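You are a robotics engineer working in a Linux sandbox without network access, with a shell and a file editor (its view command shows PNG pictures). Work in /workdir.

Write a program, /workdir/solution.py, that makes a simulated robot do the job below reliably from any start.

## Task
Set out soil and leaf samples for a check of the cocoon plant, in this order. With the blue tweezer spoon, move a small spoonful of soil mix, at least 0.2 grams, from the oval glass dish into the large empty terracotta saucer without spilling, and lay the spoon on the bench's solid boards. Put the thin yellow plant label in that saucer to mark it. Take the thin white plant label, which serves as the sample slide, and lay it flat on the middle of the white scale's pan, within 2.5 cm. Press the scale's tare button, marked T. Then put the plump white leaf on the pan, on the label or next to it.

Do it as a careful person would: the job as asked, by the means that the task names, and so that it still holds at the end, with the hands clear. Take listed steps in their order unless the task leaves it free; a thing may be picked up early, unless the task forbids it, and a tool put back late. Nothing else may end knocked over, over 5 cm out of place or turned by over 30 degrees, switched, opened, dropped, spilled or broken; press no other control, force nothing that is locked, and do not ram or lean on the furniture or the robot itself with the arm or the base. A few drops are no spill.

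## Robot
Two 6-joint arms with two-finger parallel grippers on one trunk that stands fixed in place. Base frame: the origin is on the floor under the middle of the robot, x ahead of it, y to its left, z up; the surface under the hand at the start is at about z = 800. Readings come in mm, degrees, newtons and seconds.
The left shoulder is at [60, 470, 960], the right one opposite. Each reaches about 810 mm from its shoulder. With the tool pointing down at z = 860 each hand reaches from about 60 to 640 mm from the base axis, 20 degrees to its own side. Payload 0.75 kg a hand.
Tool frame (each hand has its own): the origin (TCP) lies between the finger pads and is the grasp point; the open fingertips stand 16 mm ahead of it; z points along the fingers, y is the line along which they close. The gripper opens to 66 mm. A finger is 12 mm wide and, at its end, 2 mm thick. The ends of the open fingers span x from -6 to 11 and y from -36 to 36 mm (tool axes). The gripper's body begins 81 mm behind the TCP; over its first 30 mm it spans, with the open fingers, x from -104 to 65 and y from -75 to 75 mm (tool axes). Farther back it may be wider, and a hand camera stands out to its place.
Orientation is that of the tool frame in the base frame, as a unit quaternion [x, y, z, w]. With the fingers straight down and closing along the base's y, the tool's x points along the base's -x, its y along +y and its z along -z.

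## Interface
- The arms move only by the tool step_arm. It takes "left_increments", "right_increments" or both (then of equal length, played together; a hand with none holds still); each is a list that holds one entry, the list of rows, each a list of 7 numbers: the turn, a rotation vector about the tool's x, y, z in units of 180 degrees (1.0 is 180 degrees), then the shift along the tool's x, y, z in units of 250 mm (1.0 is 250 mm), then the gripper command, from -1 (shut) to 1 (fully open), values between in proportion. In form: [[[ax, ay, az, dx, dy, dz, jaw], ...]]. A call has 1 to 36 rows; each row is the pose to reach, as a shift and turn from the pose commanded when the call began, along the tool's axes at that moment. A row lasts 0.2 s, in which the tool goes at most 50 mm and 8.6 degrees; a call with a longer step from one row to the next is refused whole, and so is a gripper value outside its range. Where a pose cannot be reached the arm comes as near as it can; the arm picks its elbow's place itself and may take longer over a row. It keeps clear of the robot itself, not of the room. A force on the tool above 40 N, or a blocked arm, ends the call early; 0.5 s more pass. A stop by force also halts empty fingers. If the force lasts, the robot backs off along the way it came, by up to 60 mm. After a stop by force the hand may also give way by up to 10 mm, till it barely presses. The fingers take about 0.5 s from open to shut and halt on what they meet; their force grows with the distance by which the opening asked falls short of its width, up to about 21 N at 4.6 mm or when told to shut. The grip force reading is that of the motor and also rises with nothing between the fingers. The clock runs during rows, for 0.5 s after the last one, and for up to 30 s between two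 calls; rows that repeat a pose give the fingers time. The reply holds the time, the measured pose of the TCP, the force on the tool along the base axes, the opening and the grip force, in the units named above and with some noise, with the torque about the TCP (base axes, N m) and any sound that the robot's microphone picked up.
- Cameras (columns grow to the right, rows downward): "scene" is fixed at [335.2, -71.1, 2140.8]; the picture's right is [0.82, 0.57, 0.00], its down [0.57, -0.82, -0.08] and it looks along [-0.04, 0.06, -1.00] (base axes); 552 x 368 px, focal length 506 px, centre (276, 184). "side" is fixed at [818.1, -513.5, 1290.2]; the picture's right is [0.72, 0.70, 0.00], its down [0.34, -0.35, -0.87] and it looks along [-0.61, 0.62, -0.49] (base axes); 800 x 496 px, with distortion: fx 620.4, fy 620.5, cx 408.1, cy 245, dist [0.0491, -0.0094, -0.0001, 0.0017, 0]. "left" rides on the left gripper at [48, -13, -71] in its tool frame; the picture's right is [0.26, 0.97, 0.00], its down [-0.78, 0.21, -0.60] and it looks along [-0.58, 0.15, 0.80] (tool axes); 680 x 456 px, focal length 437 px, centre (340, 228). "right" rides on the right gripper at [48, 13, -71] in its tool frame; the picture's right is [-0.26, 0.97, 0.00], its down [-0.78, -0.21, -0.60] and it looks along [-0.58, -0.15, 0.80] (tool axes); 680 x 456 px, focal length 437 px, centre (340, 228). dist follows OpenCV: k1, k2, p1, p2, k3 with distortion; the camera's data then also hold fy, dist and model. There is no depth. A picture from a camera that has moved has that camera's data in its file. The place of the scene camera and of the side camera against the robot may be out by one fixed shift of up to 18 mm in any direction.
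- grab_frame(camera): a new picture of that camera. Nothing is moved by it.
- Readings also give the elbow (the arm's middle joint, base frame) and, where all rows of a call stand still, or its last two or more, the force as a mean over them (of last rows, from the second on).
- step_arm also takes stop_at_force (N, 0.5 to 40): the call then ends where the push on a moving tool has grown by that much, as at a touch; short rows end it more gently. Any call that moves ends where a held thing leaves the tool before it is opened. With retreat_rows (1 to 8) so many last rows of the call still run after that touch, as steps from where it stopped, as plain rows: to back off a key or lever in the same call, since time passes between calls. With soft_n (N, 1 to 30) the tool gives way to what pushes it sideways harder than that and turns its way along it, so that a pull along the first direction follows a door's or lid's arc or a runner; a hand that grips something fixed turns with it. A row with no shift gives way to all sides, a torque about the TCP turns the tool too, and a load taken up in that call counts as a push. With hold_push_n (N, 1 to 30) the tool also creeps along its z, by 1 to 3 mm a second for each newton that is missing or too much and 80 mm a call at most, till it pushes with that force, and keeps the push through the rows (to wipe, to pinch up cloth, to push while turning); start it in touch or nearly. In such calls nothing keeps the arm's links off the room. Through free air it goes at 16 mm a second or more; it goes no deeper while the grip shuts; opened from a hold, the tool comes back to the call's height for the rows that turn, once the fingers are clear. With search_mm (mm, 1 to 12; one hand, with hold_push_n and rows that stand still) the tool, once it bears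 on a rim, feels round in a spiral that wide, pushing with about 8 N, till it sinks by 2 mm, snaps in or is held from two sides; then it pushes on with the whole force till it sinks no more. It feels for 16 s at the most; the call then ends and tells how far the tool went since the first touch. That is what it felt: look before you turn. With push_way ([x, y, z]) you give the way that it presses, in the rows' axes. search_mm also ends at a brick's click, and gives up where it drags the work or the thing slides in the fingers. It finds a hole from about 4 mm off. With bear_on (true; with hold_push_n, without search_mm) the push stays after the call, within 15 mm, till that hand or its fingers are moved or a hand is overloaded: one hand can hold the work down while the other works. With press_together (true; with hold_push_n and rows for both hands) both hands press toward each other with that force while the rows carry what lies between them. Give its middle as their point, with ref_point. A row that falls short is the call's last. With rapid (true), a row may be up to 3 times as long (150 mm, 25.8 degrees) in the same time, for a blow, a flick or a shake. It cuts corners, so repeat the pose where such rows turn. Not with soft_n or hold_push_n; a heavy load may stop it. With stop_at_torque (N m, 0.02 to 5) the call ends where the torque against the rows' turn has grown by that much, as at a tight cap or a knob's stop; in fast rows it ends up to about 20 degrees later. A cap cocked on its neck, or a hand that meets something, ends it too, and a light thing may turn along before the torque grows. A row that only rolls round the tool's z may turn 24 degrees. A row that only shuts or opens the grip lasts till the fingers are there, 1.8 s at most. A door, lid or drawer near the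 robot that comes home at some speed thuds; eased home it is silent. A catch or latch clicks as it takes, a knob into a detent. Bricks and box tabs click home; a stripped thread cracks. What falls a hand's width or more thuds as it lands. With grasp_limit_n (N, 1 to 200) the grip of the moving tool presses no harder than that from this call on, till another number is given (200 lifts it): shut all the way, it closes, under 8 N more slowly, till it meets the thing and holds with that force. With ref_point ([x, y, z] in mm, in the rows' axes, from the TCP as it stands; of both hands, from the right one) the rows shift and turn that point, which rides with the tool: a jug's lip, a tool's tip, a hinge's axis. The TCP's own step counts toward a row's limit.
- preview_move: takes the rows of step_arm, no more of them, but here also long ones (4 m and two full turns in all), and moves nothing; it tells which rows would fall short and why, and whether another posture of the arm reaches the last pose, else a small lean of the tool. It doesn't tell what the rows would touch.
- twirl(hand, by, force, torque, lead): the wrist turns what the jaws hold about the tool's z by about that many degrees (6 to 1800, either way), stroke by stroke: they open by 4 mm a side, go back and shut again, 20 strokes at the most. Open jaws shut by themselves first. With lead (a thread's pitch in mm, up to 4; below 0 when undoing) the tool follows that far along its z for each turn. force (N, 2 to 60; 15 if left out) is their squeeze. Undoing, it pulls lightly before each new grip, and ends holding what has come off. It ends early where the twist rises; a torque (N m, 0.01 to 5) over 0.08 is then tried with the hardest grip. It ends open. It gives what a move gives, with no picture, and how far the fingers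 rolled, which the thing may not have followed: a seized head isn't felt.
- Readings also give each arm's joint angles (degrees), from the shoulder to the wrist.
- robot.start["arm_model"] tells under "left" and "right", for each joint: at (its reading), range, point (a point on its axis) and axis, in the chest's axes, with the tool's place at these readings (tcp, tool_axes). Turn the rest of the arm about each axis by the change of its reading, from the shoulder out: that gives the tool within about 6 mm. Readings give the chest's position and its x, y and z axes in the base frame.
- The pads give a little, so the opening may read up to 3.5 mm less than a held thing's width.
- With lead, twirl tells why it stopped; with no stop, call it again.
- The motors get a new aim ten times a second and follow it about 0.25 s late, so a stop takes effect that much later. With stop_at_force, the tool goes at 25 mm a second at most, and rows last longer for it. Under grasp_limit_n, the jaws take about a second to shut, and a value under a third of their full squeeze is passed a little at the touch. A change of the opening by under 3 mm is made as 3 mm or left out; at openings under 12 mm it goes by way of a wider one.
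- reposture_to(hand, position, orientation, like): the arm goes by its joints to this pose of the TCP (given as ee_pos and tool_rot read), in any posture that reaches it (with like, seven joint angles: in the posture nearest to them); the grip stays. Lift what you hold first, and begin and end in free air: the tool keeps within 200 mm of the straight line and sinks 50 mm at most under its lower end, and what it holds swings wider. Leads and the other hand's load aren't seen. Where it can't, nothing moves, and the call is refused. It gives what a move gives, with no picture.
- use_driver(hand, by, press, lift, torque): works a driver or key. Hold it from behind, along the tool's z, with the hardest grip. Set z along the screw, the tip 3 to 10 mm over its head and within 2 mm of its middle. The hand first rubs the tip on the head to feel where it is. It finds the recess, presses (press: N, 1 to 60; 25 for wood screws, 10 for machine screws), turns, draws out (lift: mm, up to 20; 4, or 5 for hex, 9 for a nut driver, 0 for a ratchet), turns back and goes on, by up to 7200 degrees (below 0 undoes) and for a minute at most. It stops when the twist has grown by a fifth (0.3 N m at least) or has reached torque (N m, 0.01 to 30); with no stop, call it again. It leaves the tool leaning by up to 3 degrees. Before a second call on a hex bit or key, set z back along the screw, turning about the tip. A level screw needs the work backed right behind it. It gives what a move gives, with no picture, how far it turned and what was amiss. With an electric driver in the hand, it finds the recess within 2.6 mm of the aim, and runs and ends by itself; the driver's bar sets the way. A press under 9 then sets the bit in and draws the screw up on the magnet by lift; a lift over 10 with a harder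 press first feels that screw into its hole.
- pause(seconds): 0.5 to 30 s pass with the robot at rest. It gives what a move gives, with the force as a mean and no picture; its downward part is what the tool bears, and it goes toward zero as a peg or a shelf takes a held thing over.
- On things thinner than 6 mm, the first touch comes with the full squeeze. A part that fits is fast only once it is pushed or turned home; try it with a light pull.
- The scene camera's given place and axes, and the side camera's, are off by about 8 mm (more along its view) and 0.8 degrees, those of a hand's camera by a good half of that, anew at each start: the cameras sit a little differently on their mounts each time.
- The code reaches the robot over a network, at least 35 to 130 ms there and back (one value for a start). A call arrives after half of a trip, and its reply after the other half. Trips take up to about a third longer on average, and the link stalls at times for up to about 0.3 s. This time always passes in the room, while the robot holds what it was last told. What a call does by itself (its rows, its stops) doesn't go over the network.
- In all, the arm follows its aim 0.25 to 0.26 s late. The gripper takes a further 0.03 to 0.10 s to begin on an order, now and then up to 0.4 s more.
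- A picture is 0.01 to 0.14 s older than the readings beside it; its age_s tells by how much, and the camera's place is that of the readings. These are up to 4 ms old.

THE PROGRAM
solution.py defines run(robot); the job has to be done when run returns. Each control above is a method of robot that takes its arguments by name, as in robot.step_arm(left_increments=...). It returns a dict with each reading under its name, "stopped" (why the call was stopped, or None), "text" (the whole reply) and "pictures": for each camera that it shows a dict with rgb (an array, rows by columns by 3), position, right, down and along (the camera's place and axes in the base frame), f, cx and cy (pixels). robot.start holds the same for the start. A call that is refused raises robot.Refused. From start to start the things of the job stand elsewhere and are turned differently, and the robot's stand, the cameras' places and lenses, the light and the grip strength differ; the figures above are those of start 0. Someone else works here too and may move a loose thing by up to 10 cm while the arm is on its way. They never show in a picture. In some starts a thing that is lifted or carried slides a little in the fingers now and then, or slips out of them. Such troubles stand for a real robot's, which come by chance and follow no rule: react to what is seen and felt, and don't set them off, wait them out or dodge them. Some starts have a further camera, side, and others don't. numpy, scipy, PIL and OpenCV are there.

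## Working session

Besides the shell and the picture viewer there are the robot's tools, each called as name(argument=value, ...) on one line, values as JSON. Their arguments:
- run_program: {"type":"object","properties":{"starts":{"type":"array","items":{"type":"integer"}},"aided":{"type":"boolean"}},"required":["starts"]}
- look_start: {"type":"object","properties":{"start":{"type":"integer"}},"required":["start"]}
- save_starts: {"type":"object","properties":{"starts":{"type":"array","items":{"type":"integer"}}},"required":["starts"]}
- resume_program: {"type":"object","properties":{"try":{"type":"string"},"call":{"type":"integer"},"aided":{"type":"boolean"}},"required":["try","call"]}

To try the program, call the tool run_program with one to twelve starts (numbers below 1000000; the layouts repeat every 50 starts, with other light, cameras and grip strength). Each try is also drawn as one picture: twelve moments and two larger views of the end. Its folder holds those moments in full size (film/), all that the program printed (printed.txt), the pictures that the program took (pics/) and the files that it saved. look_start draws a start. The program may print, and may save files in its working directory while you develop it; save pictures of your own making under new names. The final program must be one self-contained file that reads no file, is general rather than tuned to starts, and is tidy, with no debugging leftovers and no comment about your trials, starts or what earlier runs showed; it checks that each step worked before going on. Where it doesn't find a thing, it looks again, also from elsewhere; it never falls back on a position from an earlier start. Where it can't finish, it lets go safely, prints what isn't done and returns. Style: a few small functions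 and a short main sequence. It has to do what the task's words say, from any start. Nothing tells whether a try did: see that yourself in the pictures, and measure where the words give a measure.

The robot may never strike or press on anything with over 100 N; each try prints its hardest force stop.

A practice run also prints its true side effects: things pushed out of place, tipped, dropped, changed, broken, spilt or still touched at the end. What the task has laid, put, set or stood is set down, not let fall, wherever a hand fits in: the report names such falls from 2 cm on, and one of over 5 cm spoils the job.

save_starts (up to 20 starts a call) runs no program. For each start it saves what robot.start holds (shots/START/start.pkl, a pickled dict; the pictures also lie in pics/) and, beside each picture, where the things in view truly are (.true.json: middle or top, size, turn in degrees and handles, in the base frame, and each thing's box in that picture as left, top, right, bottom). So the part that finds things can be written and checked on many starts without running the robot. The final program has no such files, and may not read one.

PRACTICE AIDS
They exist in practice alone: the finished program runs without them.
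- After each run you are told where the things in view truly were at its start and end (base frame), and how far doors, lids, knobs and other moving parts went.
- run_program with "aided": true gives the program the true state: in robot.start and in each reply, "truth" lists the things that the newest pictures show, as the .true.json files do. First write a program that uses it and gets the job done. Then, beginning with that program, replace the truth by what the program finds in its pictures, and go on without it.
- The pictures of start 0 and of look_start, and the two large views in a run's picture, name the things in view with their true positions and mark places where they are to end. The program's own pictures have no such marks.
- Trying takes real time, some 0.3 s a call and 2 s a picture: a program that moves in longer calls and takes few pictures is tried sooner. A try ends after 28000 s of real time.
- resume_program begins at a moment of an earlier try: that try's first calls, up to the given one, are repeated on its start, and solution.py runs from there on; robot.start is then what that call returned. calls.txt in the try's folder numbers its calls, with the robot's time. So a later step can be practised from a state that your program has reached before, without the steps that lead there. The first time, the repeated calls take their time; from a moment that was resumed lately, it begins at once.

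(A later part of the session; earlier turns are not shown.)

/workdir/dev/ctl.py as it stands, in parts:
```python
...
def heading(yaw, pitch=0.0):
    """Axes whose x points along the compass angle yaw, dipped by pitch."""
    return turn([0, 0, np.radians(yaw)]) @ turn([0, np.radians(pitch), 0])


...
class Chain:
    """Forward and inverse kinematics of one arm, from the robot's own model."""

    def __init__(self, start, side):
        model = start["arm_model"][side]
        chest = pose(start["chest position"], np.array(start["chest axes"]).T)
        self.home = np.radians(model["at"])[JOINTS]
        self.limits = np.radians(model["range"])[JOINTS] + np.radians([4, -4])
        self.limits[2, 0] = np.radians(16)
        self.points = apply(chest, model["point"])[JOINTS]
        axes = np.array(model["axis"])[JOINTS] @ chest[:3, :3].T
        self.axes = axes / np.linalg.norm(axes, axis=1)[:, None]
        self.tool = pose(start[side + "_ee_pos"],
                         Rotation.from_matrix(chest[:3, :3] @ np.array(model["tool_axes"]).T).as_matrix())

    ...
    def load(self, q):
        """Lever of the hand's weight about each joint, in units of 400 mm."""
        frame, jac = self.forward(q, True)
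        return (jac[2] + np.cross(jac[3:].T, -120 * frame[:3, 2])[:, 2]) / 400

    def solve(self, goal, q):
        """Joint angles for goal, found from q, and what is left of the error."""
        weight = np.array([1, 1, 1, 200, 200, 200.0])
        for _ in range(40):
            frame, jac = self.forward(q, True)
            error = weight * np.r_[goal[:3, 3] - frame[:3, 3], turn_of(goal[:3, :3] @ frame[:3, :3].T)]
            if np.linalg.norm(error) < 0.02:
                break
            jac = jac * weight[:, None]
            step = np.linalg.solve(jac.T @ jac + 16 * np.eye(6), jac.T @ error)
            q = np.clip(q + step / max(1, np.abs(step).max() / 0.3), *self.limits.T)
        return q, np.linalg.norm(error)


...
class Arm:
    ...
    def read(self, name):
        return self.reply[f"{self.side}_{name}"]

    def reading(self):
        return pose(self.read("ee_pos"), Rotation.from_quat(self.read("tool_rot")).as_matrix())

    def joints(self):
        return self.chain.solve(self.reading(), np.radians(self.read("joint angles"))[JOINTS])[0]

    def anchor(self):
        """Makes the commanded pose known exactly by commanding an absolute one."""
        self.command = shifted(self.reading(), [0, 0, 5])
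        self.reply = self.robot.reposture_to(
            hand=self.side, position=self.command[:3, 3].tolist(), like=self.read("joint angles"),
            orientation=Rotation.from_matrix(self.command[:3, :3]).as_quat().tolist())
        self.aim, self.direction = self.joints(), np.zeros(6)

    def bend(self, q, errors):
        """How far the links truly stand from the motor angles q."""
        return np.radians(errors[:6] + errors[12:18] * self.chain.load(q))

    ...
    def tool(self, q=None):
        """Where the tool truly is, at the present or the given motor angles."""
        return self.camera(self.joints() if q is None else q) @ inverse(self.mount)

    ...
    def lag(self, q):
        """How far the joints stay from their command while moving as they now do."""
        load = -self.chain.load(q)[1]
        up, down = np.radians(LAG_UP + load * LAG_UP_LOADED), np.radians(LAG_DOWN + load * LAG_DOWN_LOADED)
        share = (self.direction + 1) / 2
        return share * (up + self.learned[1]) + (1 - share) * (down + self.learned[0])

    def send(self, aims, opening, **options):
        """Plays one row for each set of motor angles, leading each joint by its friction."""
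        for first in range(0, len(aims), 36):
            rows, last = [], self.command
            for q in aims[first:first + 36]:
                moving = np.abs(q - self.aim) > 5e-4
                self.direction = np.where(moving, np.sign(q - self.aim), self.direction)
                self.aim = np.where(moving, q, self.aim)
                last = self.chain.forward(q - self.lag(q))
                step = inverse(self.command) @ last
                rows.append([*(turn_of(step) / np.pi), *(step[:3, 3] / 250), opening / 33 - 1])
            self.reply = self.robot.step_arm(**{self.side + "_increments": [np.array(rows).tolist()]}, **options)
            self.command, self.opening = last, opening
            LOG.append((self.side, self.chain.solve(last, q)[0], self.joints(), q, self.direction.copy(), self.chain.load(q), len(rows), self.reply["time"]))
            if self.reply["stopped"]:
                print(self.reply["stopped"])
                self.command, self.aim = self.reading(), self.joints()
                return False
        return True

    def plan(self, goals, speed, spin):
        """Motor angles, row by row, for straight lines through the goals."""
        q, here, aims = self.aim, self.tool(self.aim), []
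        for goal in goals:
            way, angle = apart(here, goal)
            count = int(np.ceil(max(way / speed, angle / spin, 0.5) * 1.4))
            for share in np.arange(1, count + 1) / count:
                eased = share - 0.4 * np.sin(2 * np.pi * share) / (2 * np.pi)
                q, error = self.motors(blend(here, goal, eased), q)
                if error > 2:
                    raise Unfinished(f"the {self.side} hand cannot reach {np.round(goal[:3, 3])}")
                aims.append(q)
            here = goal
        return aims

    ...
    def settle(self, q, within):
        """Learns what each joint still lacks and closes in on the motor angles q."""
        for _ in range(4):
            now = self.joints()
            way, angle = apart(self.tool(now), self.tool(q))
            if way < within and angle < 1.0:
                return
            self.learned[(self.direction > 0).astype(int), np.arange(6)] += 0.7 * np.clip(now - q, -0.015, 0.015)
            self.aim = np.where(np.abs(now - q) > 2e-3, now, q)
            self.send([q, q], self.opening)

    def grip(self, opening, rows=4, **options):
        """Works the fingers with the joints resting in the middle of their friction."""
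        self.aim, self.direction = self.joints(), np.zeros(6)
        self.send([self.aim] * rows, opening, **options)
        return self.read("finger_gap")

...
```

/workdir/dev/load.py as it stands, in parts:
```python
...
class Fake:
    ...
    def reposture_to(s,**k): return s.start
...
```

```bash
mkdir -p /workdir/src && cd /workdir && cat > src/a_arm.py <<'E'
"""Sets out soil and leaf samples with two soft arms, guided by their hand cameras.

Each arm first surveys its half of the bench and works out its own joint and camera errors from the
board seams and the outlines of things. Every thing is then looked at afresh before it is touched.
Lengths are in mm; a frame or pose is a 4 x 4 matrix in the base frame unless said otherwise.
"""
from collections import namedtuple
from itertools import product

import cv2
import numpy as np
from scipy.optimize import least_squares
from scipy.spatial.transform import Rotation

BENCH = 800.0          # height of the bench top
BOARD = 120.0          # width of each of its four solid boards
CLEAR = 935.0          # fingertip height that passes over everything on the boards
TIP = 16.0             # fingertips ahead of the grasp point
OPEN = 66.0
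FOCAL, CENTRE = 436.6, np.array([339.5, 227.5])
PIXELS = np.mgrid[:456, :680][::-1].transpose(1, 2, 0).astype(float)

JOINTS = [0, 1, 3, 4, 5, 6]
SAG = np.array([0, -0.4, 0.35, 0, 0, 0])                  # degrees that each joint rests off its command
FRICTION = np.array([0.18, 0.4, 0.5, 0.2, 0.28, 0.15])    # and trails it by when moving
SHOULDER_SAG, SHOULDER_FRICTION = 1.57, 0.63              # what the shoulder adds for each unit of load
# How large the unknown errors may be: joint offsets, camera turn and shift, flex under load, base height.
ERROR_SPREAD = np.array([1, 1, 1, 3, 2, 3] + [1, 1, 2.5, 6, 6, 8] + [0.01, 0.5, 0.5, 2, 2, 0.01] + [3])


class Trouble(Exception):
    """A step did not work out."""


# ---------------------------------------------------------------- geometry

def turn(vector):
    return cv2.Rodrigues(np.asarray(vector, float))[0]


def turn_of(matrix):
    return Rotation.from_matrix(matrix[:3, :3]).as_rotvec()


def pose(position=(0, 0, 0), axes=np.eye(3)):
    frame = np.eye(4)
    frame[:3, :3], frame[:3, 3] = axes, position
    return frame


def inverse(frame):
    return pose(-frame[:3, :3].T @ frame[:3, 3], frame[:3, :3].T)


def apply(frame, points):
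    return np.asarray(points, float) @ frame[:3, :3].T + frame[:3, 3]


def shifted(frame, by):
    return pose(frame[:3, 3] + by, frame[:3, :3])


def raised(frame, by):
    return shifted(frame, [0, 0, by])


def nudged(frame, six):
    """The frame turned about its own origin (degrees) and shifted, both along the outer axes."""
    return pose(frame[:3, 3] + six[3:], turn(np.radians(six[:3])) @ frame[:3, :3])


def heading(yaw, pitch=0.0):
    """Axes whose x points along the compass angle yaw, dipped by pitch."""
    return turn([0, 0, np.radians(yaw)]) @ turn([0, np.radians(pitch), 0])


def yaw_of(direction):
    return np.degrees(np.arctan2(direction[1], direction[0]))


def tip_pose(point, yaw=0.0, lean=0.0, tilt=0.0):
    """Tool pose with the fingertips at point, pointing down, by lean toward yaw and by tilt to its left."""
    axes = heading(yaw) @ turn([np.radians(tilt), 0, 0]) @ heading(0, -lean) @ np.diag([-1.0, 1.0, -1.0])
    return pose(np.asarray(point, float) - TIP * axes[:, 2], axes)


def blend(a, b, share):
    swing = turn(share * turn_of(b[:3, :3] @ a[:3, :3].T))
    return pose(a[:3, 3] + share * (b[:3, 3] - a[:3, 3]), swing @ a[:3, :3])


def distance(a, b):
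    return np.linalg.norm(a[:3, 3] - b[:3, 3])


def angle(a, b):
    return np.degrees(np.linalg.norm(turn_of(a[:3, :3] @ b[:3, :3].T)))


def eased(count):
    """Shares of a way, one for each row, that start and end slowly."""
    share = np.arange(1, np.ceil(count) + 1) / np.ceil(count)
    return share - 0.4 * np.sin(2 * np.pi * share) / (2 * np.pi)


# ---------------------------------------------------------------- moving one arm

class Chain:
    """Forward and inverse kinematics of one arm, from the robot's own model."""

    def __init__(self, start, side):
        model = start["arm_model"][side]
        chest = pose(start["chest position"], np.array(start["chest axes"]).T)
        self.home = np.radians(model["at"])[JOINTS]
        self.limits = np.radians(model["range"])[JOINTS] + np.radians([4, -4])
        self.limits[2, 0] = np.radians(20)
        self.points = apply(chest, model["point"])[JOINTS]
        axes = np.array(model["axis"])[JOINTS] @ chest[:3, :3].T
        self.axes = axes / np.linalg.norm(axes, axis=1)[:, None]
        self.tool = pose(start[side + "_ee_pos"],
                         Rotation.from_matrix(chest[:3, :3] @ np.array(model["tool_axes"]).T).as_matrix())
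        self.shoulder, elbow, wrist = self.points[[1, 2, 4]]
        self.wrist = apply(inverse(self.tool), wrist)
        self.span = np.linalg.norm(elbow - self.shoulder) + np.linalg.norm(wrist - elbow)

    def forward(self, q):
        """The tool's pose and its Jacobian."""
        frame, axes, points = np.eye(4), [], []
        for axis, point, change in zip(self.axes, self.points, q - self.home):
            axes.append(frame[:3, :3] @ axis)
            points.append(apply(frame, point))
            swing = turn(axis * change)
            frame = frame @ pose(point - swing @ point, swing)
        frame = frame @ self.tool
        return frame, np.vstack([np.cross(axes, frame[:3, 3] - points).T, np.transpose(axes)])

    def load(self, q):
        """Lever of the hand's weight about each joint, in units of 400 mm."""
        frame, jacobian = self.forward(q)
        return (jacobian[2] + np.cross(jacobian[3:].T, -120 * frame[:3, 2])[:, 2]) / 400

    def solve(self, goal, q):
        """Joint angles for goal, found from q, and what is left of the error."""
        weight = np.array([1, 1, 1, 200, 200, 200.0])
        for _ in range(40):
            frame, jacobian = self.forward(q)
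            error = weight * np.r_[goal[:3, 3] - frame[:3, 3], turn_of(goal[:3, :3] @ frame[:3, :3].T)]
            if np.linalg.norm(error) < 0.02:
                break
            jacobian = jacobian * weight[:, None]
            step = np.linalg.solve(jacobian.T @ jacobian + 16 * np.eye(6), jacobian.T @ error)
            q = np.clip(q + step / max(1, np.abs(step).max() / 0.3), *self.limits.T)
        return q, np.linalg.norm(error)


class Arm:
    """Moves the true tool of one soft arm, making up for its joint errors, sag and friction."""

    def __init__(self, robot, side):
        self.robot, self.side, self.reply = robot, side, robot.start
        self.sign = 1 if side == "left" else -1
        self.chain = Chain(robot.start, side)
        s = self.sign
        axes = [[0.256 * s, 0.967, 0], [-0.775, 0.205 * s, -0.597], [-0.577, 0.153 * s, 0.802]]
        self.drawn_mount = pose([48, -12.75 * s, -70.8], Rotation.from_matrix(np.transpose(axes)).as_matrix())
        self.mount = shifted(self.drawn_mount, [-3.5, 0, 0])     # the camera as seen from the true tool
        self.errors = np.zeros(len(ERROR_SPREAD))
        self.learned = np.zeros((2, 6))                          # further lag, going down and going up
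        self.opening = OPEN
        self.rest()
        self.command, self.anchored = self.reading(), False

    def read(self, name):
        return self.reply[f"{self.side}_{name}"]

    def reading(self):
        return pose(self.read("ee_pos"), Rotation.from_quat(self.read("tool_rot")).as_matrix())

    def joints(self):
        return self.chain.solve(self.reading(), np.radians(self.read("joint angles"))[JOINTS])[0]

    def rest(self):
        self.aim, self.direction = self.joints(), np.zeros(6)

    def anchor(self):
        """Makes the commanded pose known exactly by commanding an absolute one."""
        goal = raised(self.reading(), 5)
        self.reply = self.robot.reposture_to(
            hand=self.side, position=goal[:3, 3].tolist(), like=self.read("joint angles"),
            orientation=Rotation.from_matrix(goal[:3, :3]).as_quat().tolist())
        self.command, self.anchored = goal, True
        self.rest()

    def bend(self, q, errors):
        """How far the links truly stand from the motor angles q."""
        return np.radians(errors[:6] + errors[12:18] * self.chain.load(q))

    def camera(self, q, errors):
        links = raised(self.chain.forward(q + self.bend(q, errors))[0], errors[18])
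        return links @ nudged(np.eye(4), errors[6:12]) @ self.drawn_mount

    def tool(self, q=None):
        """Where the tool truly is, at the present or the given motor angles."""
        return self.camera(self.joints() if q is None else q, self.errors) @ inverse(self.mount)

    def motors(self, goal, near):
        """Motor angles close to near that bring the true tool to goal, or None."""
        links = goal @ self.mount @ inverse(nudged(np.eye(4), self.errors[6:12]) @ self.drawn_mount)
        links = raised(links, -self.errors[18])
        if np.linalg.norm(apply(links, self.chain.wrist) - self.chain.shoulder) > self.chain.span:
            return None
        q, error = self.chain.solve(links, near)
        return q - self.bend(q, self.errors) if error < 1 else None

    def posture(self, goal):
        """The motor angles for goal that twist the wrist least, or None."""
        found = [self.motors(goal, self.chain.home * [1, 1, 1, 1, 1, 0] + [0, 0, 0, 0, 0, roll]) for roll in (0, 2, -2)]
        return min((q for q in found if q is not None), key=lambda q: 2 * abs(q[3]) + abs(q[5]), default=None)

    def lag(self, q):
        """How far the joints stay from their command while moving as they now do."""
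        load = np.eye(6)[1] * -self.chain.load(q)
        lag = SAG + SHOULDER_SAG * load - self.direction * (FRICTION + SHOULDER_FRICTION * np.abs(load))
        upward = (self.direction + 1) / 2
        return np.radians(lag) + upward * self.learned[1] + (1 - upward) * self.learned[0]

    def send(self, aims, **options):
        """Plays rows through the motor angles, leading each joint by its lag."""
        goals = [self.command]
        for q in aims:
            moving = np.abs(q - self.aim) > 5e-4
            self.direction = np.where(moving, np.sign(q - self.aim), self.direction)
            self.aim = np.where(moving, q, self.aim)
            last, goal = goals[-1], self.chain.forward(q - self.lag(q))[0]
            count = 1 + int(max(distance(last, goal) / 45, angle(last, goal) / 8))
            goals += [blend(last, goal, (k + 1) / count) for k in range(count)]
        heard = ""
        for first in range(1, len(goals), 36):
            steps = [inverse(self.command) @ goal for goal in goals[first:first + 36]]
            rows = np.array([[*(turn_of(s) / np.pi), *(s[:3, 3] / 250), 2 * self.opening / OPEN - 1] for s in steps])
            self.reply = self.robot.step_arm(**{self.side + "_increments": [rows.tolist()]}, **options)
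            self.command, heard = self.command @ steps[-1], heard + self.reply["text"]
            if self.reply["stopped"]:
                self.rest()
                self.command, self.anchored = self.chain.forward(self.aim - self.lag(self.aim))[0], False
                raise Trouble(f"the {self.side} arm was stopped: {self.reply['stopped']}")
        return heard

    def path(self, q, goals, speed=32.0, spin=6.0):
        """Motor angles, row by row from q, for straight lines through the goals, or None."""
        here, aims = self.tool(q), []
        for goal in goals:
            for share in eased(1.4 * max(distance(here, goal) / speed, angle(here, goal) / spin, 0.5)):
                q = self.motors(blend(here, goal, share), q)
                if q is None:
                    return None
                aims.append(q)
            here = goal
        return aims

    def move(self, *goals, speed=32.0, spin=6.0, within=None, wait=1):
        """Takes the tool through the goals at so many mm and degrees a row; returns the replies' text."""
        aims = self.path(self.aim, goals, speed, spin)
        if aims is None:
            raise Trouble(f"the {self.side} hand cannot reach {np.round(goals[-1][:3, 3])}")
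        heard = self.send(aims + aims[-1:] * wait)
        if within:
            self.settle(aims[-1], within)
        return heard

    def settle(self, q, within):
        """Learns what each joint still lacks and closes in on the motor angles q."""
        for _ in range(4):
            now = self.joints()
            if distance(self.tool(now), self.tool(q)) < within and angle(self.tool(now), self.tool(q)) < 1.5:
                return
            lack = np.where(np.abs(now - q) < 0.04, now - q, 0)
            self.learned[(self.direction > 0).astype(int), np.arange(6)] += 0.7 * np.clip(lack, -0.01, 0.01)
            self.aim = np.where(np.abs(lack) > 3e-3, now, q)
            self.send([q, q])

    def above(self, frame):
        """The pose over frame at the travelling height, drawn in if it is out of reach."""
        frame = raised(frame, max(0, CLEAR - apply(frame, [0, 0, TIP])[2]))
        for _ in range(20):
            outward = apply(frame, self.chain.wrist) - self.chain.shoulder
            if np.linalg.norm(outward) < self.chain.span - 15:
                break
            frame = shifted(frame, -10 * outward * [1, 1, 0] / np.hypot(*outward[:2]))
        return frame

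    def travel(self, goal, opening=OPEN, within=None):
        """Rises, swings over by the joints and comes down to goal."""
        here = self.tool(self.aim)
        if distance(here, self.above(here)) > 2:
            self.move(self.above(here))
        if not self.anchored:
            self.anchor()
        self.opening, q = opening, self.posture(self.above(goal))
        if q is None:
            raise Trouble(f"the {self.side} hand cannot get over {np.round(goal[:3, 3])}")
        rows = np.degrees(np.abs(q - self.aim) / [3, 3, 4, 6, 6, 7]).max()
        aims = [self.aim + share * (q - self.aim) for share in eased(1.4 * rows + 1)]
        descent = self.path(q, [goal])
        if descent is None:
            raise Trouble(f"the {self.side} hand cannot reach {np.round(goal[:3, 3])}")
        self.send(aims + descent + descent[-1:])
        if within:
            self.settle(descent[-1], within)

    def grip(self, opening, rows=3, **options):
        """Works the fingers with the joints resting in the middle of their friction; returns the gap."""
        self.rest()
        self.opening = opening
        self.send([self.aim] * rows, **options)
        return self.read("finger_gap")
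E
cat > src/b_see.py <<'E'


# ---------------------------------------------------------------- shapes, as lists of convex parts

def ring(rx, ry, z, x=0.0, y=0.0, count=32):
    around = np.linspace(0, 2 * np.pi, count, endpoint=False)
    return np.c_[x + rx * np.cos(around), y + ry * np.sin(around), np.full(count, z)]


def lathe(*profile):
    """Points of a round body with the profile (radius, z)."""
    return np.concatenate([ring(radius, radius, z) for radius, z in profile])


def bar(*sections):
    """Corners of a body with the cross-sections (x, y from, y to, z from, z to)."""
    return np.array([[x, y, z] for x, *span in sections for y in span[:2] for z in span[2:]], float)


def fingers(gap):
    """The two wedges and their knuckles, in the tool frame."""
    wedge = np.r_[bar((-5, 0.1, 1.7, 16, 16), (5, 0.1, 1.7, 16, 16)),
                  bar((-29.3, 6.8, 33.5, -54, -54), (18.8, 6.8, 33.5, -54, -54))]
    knuckle = bar((15, 5, 27, -62, -36), (24, 6, 30, -60, -47), (26, 6, 30, -57, -51))
    return [(part + [0, gap / 2, 0]) * [1, s, 1] for part in (wedge, knuckle) for s in (1, -1)]


PRONG = bar((-73.8, 9.6, 10.4, -3, -1.6), (-35.4, 5.4, 7.2, -2.3, 4.9), (-4, 1.5, 4.1, -0.1, 6.3))
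BOWL = bar((26.3, -4.1, 4.1, 0, 6.3), (36, -8.5, 8.5, 3.3, 6.3), (64, -8.5, 8.5, 3.3, 6.3), (71, -4.9, 4.9, 3.6, 6.3),
           (36, -3.1, 3.1, -3.6, -3.6), (64, -3.1, 3.1, -3.6, -3.6))
SPOON = [BOWL, bar((-4, -4.1, 4.1, -0.1, 6.3), (26.3, -4.1, 4.1, -0.1, 6.3)), PRONG, PRONG * [1, -1, 1]]
LABEL = [bar((-50, 0, 0, -0.5, 0.5), (-37, -8, 8, -0.5, 0.5), (50, -8, 8, -0.5, 0.5))]
SCALE = [np.concatenate([ring(20, 20, z, x, y, 16) for x, y, z in product((-89.6, 89.6), (-64.6, 64.6), (15, 17.8))])]
LEAF = [np.concatenate([ring(r, r, x, count=8)[:, ::-1]
                        for x, r in ((-23, 0.8), (-14, 4.6), (0, 5.8), (14, 4.6), (23, 0.8))])]

# height and pitch: how the thing lies; ways: how many headings along its length differ; least: overlap needed.
Kind = namedtuple("Kind", "colour parts height pitch ways least")
KINDS = {
    "saucer": Kind("clay", [lathe((67.7, 19.5), (68, 17.7), (58.4, 0))], 0, 0, 0, 0.88),
    "small saucer": Kind("clay", [lathe((57, 17.8), (57.9, 15.1), (48.3, 0))], 0, 0, 0, 0.88),
    "pot": Kind("clay", [lathe((41, 60.5), (41, 48)), lathe((37.5, 48), (31.3, 1))], 0, 0, 0, 0.65),
    "soil": Kind("grainy", [ring(138, 96, 0)], 37, 0, 1, 0.8),
    "jar": Kind("green", [lathe((25.5, 86), (25.5, 101))], 0, 0, 0, 0.75),
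    "spoon": Kind("blue", SPOON, 5, 0, 2, 0.7),
    "yellow label": Kind("yellow", LABEL, 61, 0, 2, 0.8),
    "scale": Kind("white", SCALE, 0, 0, 1, 0.9),
    "white label": Kind("white", LABEL, 48.5, -76, 1, 0.8),
    "leaf": Kind("white", LEAF, 5, 0, 1, 0.68),
    "button": Kind("dark", [lathe((8.5, 18), (8.5, 20.5))], 0, 0, 0, 0.75),
}


def disc(radius):
    return cv2.getStructuringElement(cv2.MORPH_ELLIPSE, (2 * radius + 1, 2 * radius + 1))


def project(camera, points):
    local = apply(inverse(camera), points)
    return local[..., :2] / np.maximum(local[..., 2:], 3) * FOCAL + CENTRE


def rays(camera, pixels):
    return (np.asarray(pixels, float) - CENTRE) / FOCAL @ camera[:3, :2].T + camera[:3, 2]


def hit(camera, pixels, height=0.0):
    """Where the pixels' rays meet the level plane at that height over the bench."""
    ray = rays(camera, pixels)
    return camera[:3, 3] + ray * (BENCH + height - camera[2, 3]) / np.minimum(ray[..., 2:], -1e-3)


def hulls(camera, parts):
    """The parts' outlines in the picture of a camera at that pose in their frame."""
    corners = [project(camera, part) for part in parts]
    return [c[cv2.convexHull(c.astype(np.float32), returnPoints=False)[:, 0]] for c in corners]


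def filled(outlines, grow=0):
    mask = np.zeros(PIXELS.shape[:2], np.uint8)
    for outline in outlines:
        cv2.fillPoly(mask, [np.round(8 * outline).astype(np.int32)], 1, shift=3)
    return cv2.dilate(mask, disc(grow)) > 0


def outside(outlines, points):
    """How far each point lies outside the nearest of the convex outlines."""
    distances = []
    for outline in outlines:
        side = np.roll(outline, -1, 0) - outline
        normal = side[:, ::-1] * [1, -1] / (np.hypot(*side.T)[:, None] + 1e-9)
        distances.append((points @ normal.T - (outline * normal).sum(1)).max(1))
    return np.min(distances, 0)


def soften(misfit, slack):
    """Leaves misfits under slack as they are and takes the weight off larger ones."""
    return np.sign(misfit) * slack * np.sqrt(np.log1p((misfit / slack) ** 2))


def minimise(misfit, x, slacks):
    for slack in slacks:
        x = least_squares(misfit, x + 1e-3, args=(slack,), method="lm", max_nfev=15 * len(x), xtol=1e-3, ftol=1e-3).x
    return x


def fit(camera, parts, edge, frame, spread, slacks=(12, 4, 1.2)):
    """Nudges frame, about as far as spread allows each way, till the parts' outline meets the edge points."""
    basis = np.diag(np.array(spread, float))[np.array(spread) > 0]

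    def misfit(x, slack):
        return np.r_[soften(outside(hulls(inverse(nudged(frame, x @ basis)) @ camera, parts), edge), slack), x]

    return nudged(frame, minimise(misfit, np.zeros(len(basis)), slacks) @ basis)


# ---------------------------------------------------------------- reading one picture

Blob = namedtuple("Blob", "mask edge")
Sighting = namedtuple("Sighting", "name frame match edge view")


def blobs(score, free):
    """The patches where score is positive, each with points on the free part of its edge."""
    inner = cv2.erode(free.astype(np.uint8), disc(2), borderValue=0, borderType=cv2.BORDER_CONSTANT) > 0
    fine = cv2.resize(np.where(free, score, -1).astype(np.float32), None, fx=3, fy=3) > 0
    fine = cv2.morphologyEx(fine.astype(np.uint8), cv2.MORPH_OPEN, disc(1))
    found = []
    for contour in cv2.findContours(fine, cv2.RETR_EXTERNAL, cv2.CHAIN_APPROX_NONE)[0]:
        points = (contour[:, 0] - 1) / 3
        edge = points[inner[tuple(np.round(points).astype(int).T[::-1])]]
        if cv2.contourArea(contour) > 9 * 60 and len(edge) > 40:
            found.append(Blob(filled([points]) & free, edge[::max(2, len(edge) // 80)]))
    return found


class View:
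    """A picture of a hand's camera, with the motor angles at which it was taken."""

    def __init__(self, hand, rgb, q, gap):
        self.hand, self.rgb, self.q, self.gap = hand, rgb, q, gap

    def camera(self):
        return self.hand.camera(self.q, self.hand.errors)

    def outlines(self, name, frame):
        return hulls(inverse(frame) @ self.camera(), KINDS[name].parts)

    def free(self, name=None):
        """The pixels that show neither the fingers nor what the named thing could run together with."""
        free, known = ~filled(hulls(self.hand.mount, fingers(self.gap)), 4), self.hand.known
        if name == "leaf" and "scale" in known:
            free &= ~filled(self.outlines("scale", known["scale"]), 3)
        if name == "white label" and "pot" in known:
            free &= filled(self.outlines("pot", known["pot"])) | self.hand.on_boards(hit(self.camera(), PIXELS))
        return free

    def colour(self, name):
        """A map that is positive where the picture has that colour, judged against the wood's."""
        smooth = cv2.GaussianBlur(self.rgb.astype(np.float32), (0, 0), 0.8)
        r, g, b = np.log((smooth + 6) / (self.hand.wood + 6)).transpose(2, 0, 1).astype(np.float32)
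        if name == "clay":
            return r - g - 0.25
        if name == "blue":
            return b - r - 0.55
        if name == "yellow":
            return np.minimum(g - b - 0.3, 0.12 - (r - g))
        if name == "green":
            return np.minimum(g - r - 0.3, g - b - 0.05)
        if name == "white":
            cool = np.where(smooth[..., 0] > 248, 1.7 * (b - g), b - r)
            return np.minimum.reduce([np.maximum(cool - 0.115, (smooth[..., 2] - 248) / 100), g + 0.8, 0.45 - cool])
        if name == "dark":
            return cv2.morphologyEx(g, cv2.MORPH_BLACKHAT, np.ones((101, 101))) - 0.55
        if name == "grainy":
            pits = cv2.morphologyEx(g, cv2.MORPH_BLACKHAT, disc(7)) > 0.3
            grain = cv2.morphologyEx(pits.astype(np.uint8), cv2.MORPH_CLOSE, disc(11)) & (g < 0.1)
            return cv2.morphologyEx(cv2.medianBlur(grain, 21), cv2.MORPH_OPEN, disc(20)) - 0.5
        return np.minimum.reduce([0.07 - np.abs(r - g), 0.1 - np.abs(b - r), g + 0.7])

    def find(self, name, height=None):
        """Where the picture shows things of that kind on the boards, the best match first."""
        kind, camera, free, found = KINDS[name], self.camera(), self.free(name), []
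        height = kind.height if height is None else height
        patches = blobs(self.colour(kind.colour), free)
        for patch in patches:
            spots = hit(camera, PIXELS[patch.mask], height + np.concatenate(kind.parts)[:, 2].mean())[:, :2]
            centre = np.median(spots, 0)
            along = centre - camera[:2, 3] if kind.pitch else np.linalg.eigh(np.cov(spots.T))[1][:, 1]
            for way in range(max(kind.ways, 1) * self.hand.on_boards(centre, 25)):
                frame = pose([*centre, BENCH + height], heading(yaw_of(along) + 180 * way, kind.pitch))
                if 0.25 < patch.mask.sum() / (1 + (filled(self.outlines(name, frame)) & free).sum()) < 2:
                    frame = fit(camera, kind.parts, patch.edge, frame, [0, 0, 90 * bool(kind.ways), 100, 100, 0])
                    found.append(self.judge(name, frame, [patch], patches, free))
        return sorted((seen for seen in found if seen.match > kind.least), key=lambda seen: -seen.match)

    def judge(self, name, frame, own, patches, free):
        """Scores by overlap how well a thing at frame explains its own patches; little of it in view counts less."""
        outlines = self.outlines(name, frame)
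        shown, edge = filled(outlines) & free, np.concatenate([patch.edge for patch in own])
        whole = sum(cv2.contourArea(outline.astype(np.float32)) for outline in outlines[:2])
        either = np.logical_or.reduce([shown] + [patch.mask for patch in own])
        overlap = sum((shown & patch.mask).sum() for patch in patches) / either.sum()
        match = overlap * min(1, 2.5 * shown.sum() / (whole + 1))
        return Sighting(name, frame, match, edge[np.abs(outside(outlines, edge)) < 6], self)

    def track(self, name, frame, spread=(0, 0, 3, 3, 3, 0), axes=np.eye(4)):
        """Fits a thing that should be at about frame, with its freedom given along those axes; None if it is not."""
        free = self.free(name)
        shown = filled(self.outlines(name, frame), 6)
        own = [patch for patch in blobs(self.colour(KINDS[name].colour), free) if (patch.mask & shown).any()]
        if not own:
            return None
        edge = np.concatenate([patch.edge for patch in own])
        frame = axes @ fit(inverse(axes) @ self.camera(), KINDS[name].parts, edge, inverse(axes) @ frame, spread)
        seen = self.judge(name, frame, own, own, free)
        return seen if seen.match > 0.55 else None

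    def plan_view(self, image, frame, xs, ys):
        """The image as it lies in the frame's x-y plane, with one column for each x and one row for each y."""
        x, y = np.meshgrid(xs, ys)
        pixels = project(self.camera(), apply(frame, np.dstack([x, y, 0 * x]))).astype(np.float32)
        return cv2.remap(image.astype(np.float32), pixels, None, cv2.INTER_LINEAR)

    def grey(self):
        return np.log(self.rgb.mean(2, dtype=np.float32) + 10)

    def seams(self):
        """Two pixels on each of the dark joints between the boards."""
        camera, bench = self.camera(), pose([0, 0, BENCH])
        xs, ys = np.arange(200, 700, 0.5), np.arange(-600, 600, 1.0)
        x, y = np.meshgrid(xs, ys)
        wood = cv2.medianBlur(((self.colour("wood") > 0) & self.free()).astype(np.uint8), 13)
        wood = self.plan_view(cv2.erode(wood, disc(5)), bench, xs, ys) > 0.99
        wood &= np.hypot(x - camera[0, 3], y - camera[1, 3]) < 520
        grey = cv2.GaussianBlur(self.plan_view(self.grey(), bench, xs, ys), (0, 0), 1.2, sigmaY=3)
        before, after = np.roll(grey, 1, 1), np.roll(grey, -1, 1)
        depth = np.minimum(np.roll(grey, 6, 1), np.roll(grey, -6, 1)) - grey
        ridge = wood & (depth > 0.022) & (grey <= before) & (grey < after)
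        pieces = cv2.connectedComponents(ridge.astype(np.uint8))[1]
        ridge &= np.bincount(pieces.ravel())[pieces] > 22
        x = x[ridge] + 0.25 * (before - after)[ridge] / (before - 2 * grey + after)[ridge]
        return [project(camera, np.c_[ends, [BENCH, BENCH]]) for ends in straight_lines(x, y[ridge])]


def straight_lines(x, y):
    """Two points on each line, nearly along y, that many of the given points lie on."""
    while len(x) > 40:
        tries = (np.abs(x - x[i] - slope * (y - y[i])) < 1
                 for i in range(0, len(x), 15) for slope in np.arange(-0.2, 0.2, 0.005))
        on = near = max(tries, key=np.sum)
        if near.sum() <= 40:
            return
        for _ in range(2):
            line = np.polyfit(y[on], x[on], 1)
            off = np.abs(x - np.polyval(line, y))
            on = off < max(0.6, np.sort(off)[20])
        ends = y[on].mean() + np.array([-1, 1]) * y[on].std()
        yield np.c_[np.polyval(line, ends), ends]
        x, y = x[(off > 8) & ~near], y[(off > 8) & ~near]


# ---------------------------------------------------------------- calibration

def wood_colour(views):
    """The warmer of the pale colours on the bench."""
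    colours = np.concatenate([cv2.blur(view.rgb, (3, 3))[:230:4, ::4].reshape(-1, 3) for view in views]) + 1.0
    warmth = np.log(colours[:, 0] / colours[:, 2])
    pale = (colours.min(1) > 0.55 * np.percentile(colours.min(1), 80)) & (np.abs(warmth - 0.15) < 0.3)
    low, high = np.percentile(warmth[pale], [60, 85])
    return np.median(colours[pale & (warmth > low) & (warmth < high)], 0)


def true_mount(mount, views):
    """How the camera sits against the fingertips, which stay dark in all pictures."""
    still = np.sort([view.rgb.mean(2) for view in views], 0)[-len(views) // 4]
    dark = blobs(np.percentile(still, [15, 60]).mean() - still, np.ones(still.shape, bool))
    edge = np.concatenate([patch.edge for patch in dark if patch.mask.sum() > 5000])
    return inverse(fit(mount, fingers(OPEN)[:2], edge, np.eye(4), [0.5, 0.5, 0.5, 8, 8, 8], (30, 10, 3, 1))) @ mount


def grouped(sightings):
    """The sightings gathered by thing and place, the best attested first."""
    groups = []
    for seen in sorted(sightings, key=lambda seen: -seen.match):
        same = [group for group in groups if group[0].name == seen.name and distance(group[0].frame, seen.frame) < 25]
        if same:
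            same[0].append(seen)
        else:
            groups.append([seen])
    return sorted(groups, key=lambda group: -sum(seen.match ** 4 for seen in group))


def seam_places(seams):
    """The x of each seam, and the x from which they lie whole boards away."""
    places = np.array([hit(view.camera(), line)[:, 0].mean() for view, line in seams])
    return places, np.angle(np.exp(2j * np.pi * places / BOARD).sum()) * BOARD / (2 * np.pi)


def adjust(hand, seams, groups, slacks):
    """Finds the arm's errors with which all pictures agree; with no groups, only on the seams' direction."""
    views = {view for view, _ in seams} | {seen.view for group in groups for seen in group}
    places, origin = seam_places(seams)
    places = origin + BOARD * np.round((places - origin) / BOARD)
    count = len(ERROR_SPREAD)

    def misfit(x, slack):
        cameras = {view: hand.camera(view.q, x[:count] * ERROR_SPREAD) for view in views}
        pieces = [x[:count], x[count:] / 100]
        for (view, line), place in zip(seams, places + x[count]):
            camera = cameras[view]
            place = place if groups else hit(camera, line)[:, 0].mean()
            normal = np.cross([0, 1, 0], [place, 0, BENCH] - camera[:3, 3])
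            pieces.append(1.5 * soften(rays(camera, line) @ normal * FOCAL / np.hypot(*normal @ camera[:3, :2]), slack))
        for group, (yaw, dx, dy) in zip(groups, x[count + 1:].reshape(-1, 3)):
            local = inverse(nudged(group[0].frame, [0, 0, yaw, dx, dy, 0]))
            for seen in group:
                outlines = hulls(local @ cameras[seen.view], KINDS[seen.name].parts)
                pieces.append(0.3 * soften(outside(outlines, seen.edge[::2]), slack))
        return np.concatenate(pieces)

    start = np.r_[hand.errors / ERROR_SPREAD, np.zeros(1 + 3 * len(groups))]
    hand.errors = minimise(misfit, start, slacks)[:count] * ERROR_SPREAD
E
cat > /tmp/t.py <<'E'
import pickle,numpy as np
rows=pickle.load(open('dev/layouts.pkl','rb'))
for n,T in enumerate(rows):
    l=T['cocoon plant leaf']; c=np.array(l['centre'][:2]); v=c-[60,470]; r=np.hypot(*v); rel=(l['yaw']-np.degrees(np.arctan2(v[1],v[0]))+90)%180-90
    s=np.array(T['kitchen scale']['centre'][:2]); d=np.abs(c-s)-[90,65]; ds=np.hypot(*np.maximum(d,0))-20
    if r>600 or ds<25: print(n,c,'r',int(r),'rel',int(rel),'yaw',l['yaw'],'scale',int(ds),(c-s).astype(int),l['tilt'],l['foot_top_z'])
E
python3 /tmp/t.py
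```

```text
8 [523. 143.] r 566 rel -61 yaw 83.0 scale 23 [133 -47] 30 [797.0, 813.0]
13 [628. 249.] r 609 rel 56 yaw 35.0 scale 128 [238   9] 30 [797.0, 813.0]
16 [718. 198.] r 712 rel 71 yaw 49.0 scale 168 [278   8] 30 [797.0, 813.0]
17 [685. 250.] r 662 rel 25 yaw 6.0 scale 135 [245  10] 30 [797.0, 813.0]
24 [661. 251.] r 639 rel 13 yaw -7.0 scale 111 [221  11] 30 [797.0, 813.0]
30 [449. 396.] r 395 rel -4 yaw 165.0 scale 21 [ 59 106] 30 [797.0, 813.0]
37 [699. 296.] r 662 rel -13 yaw -29.0 scale 149 [259   6] 30 [797.0, 813.0]
47 [659. 241.] r 641 rel 4 yaw -16.0 scale 109 [219   1] 30 [797.0, 813.0]
```

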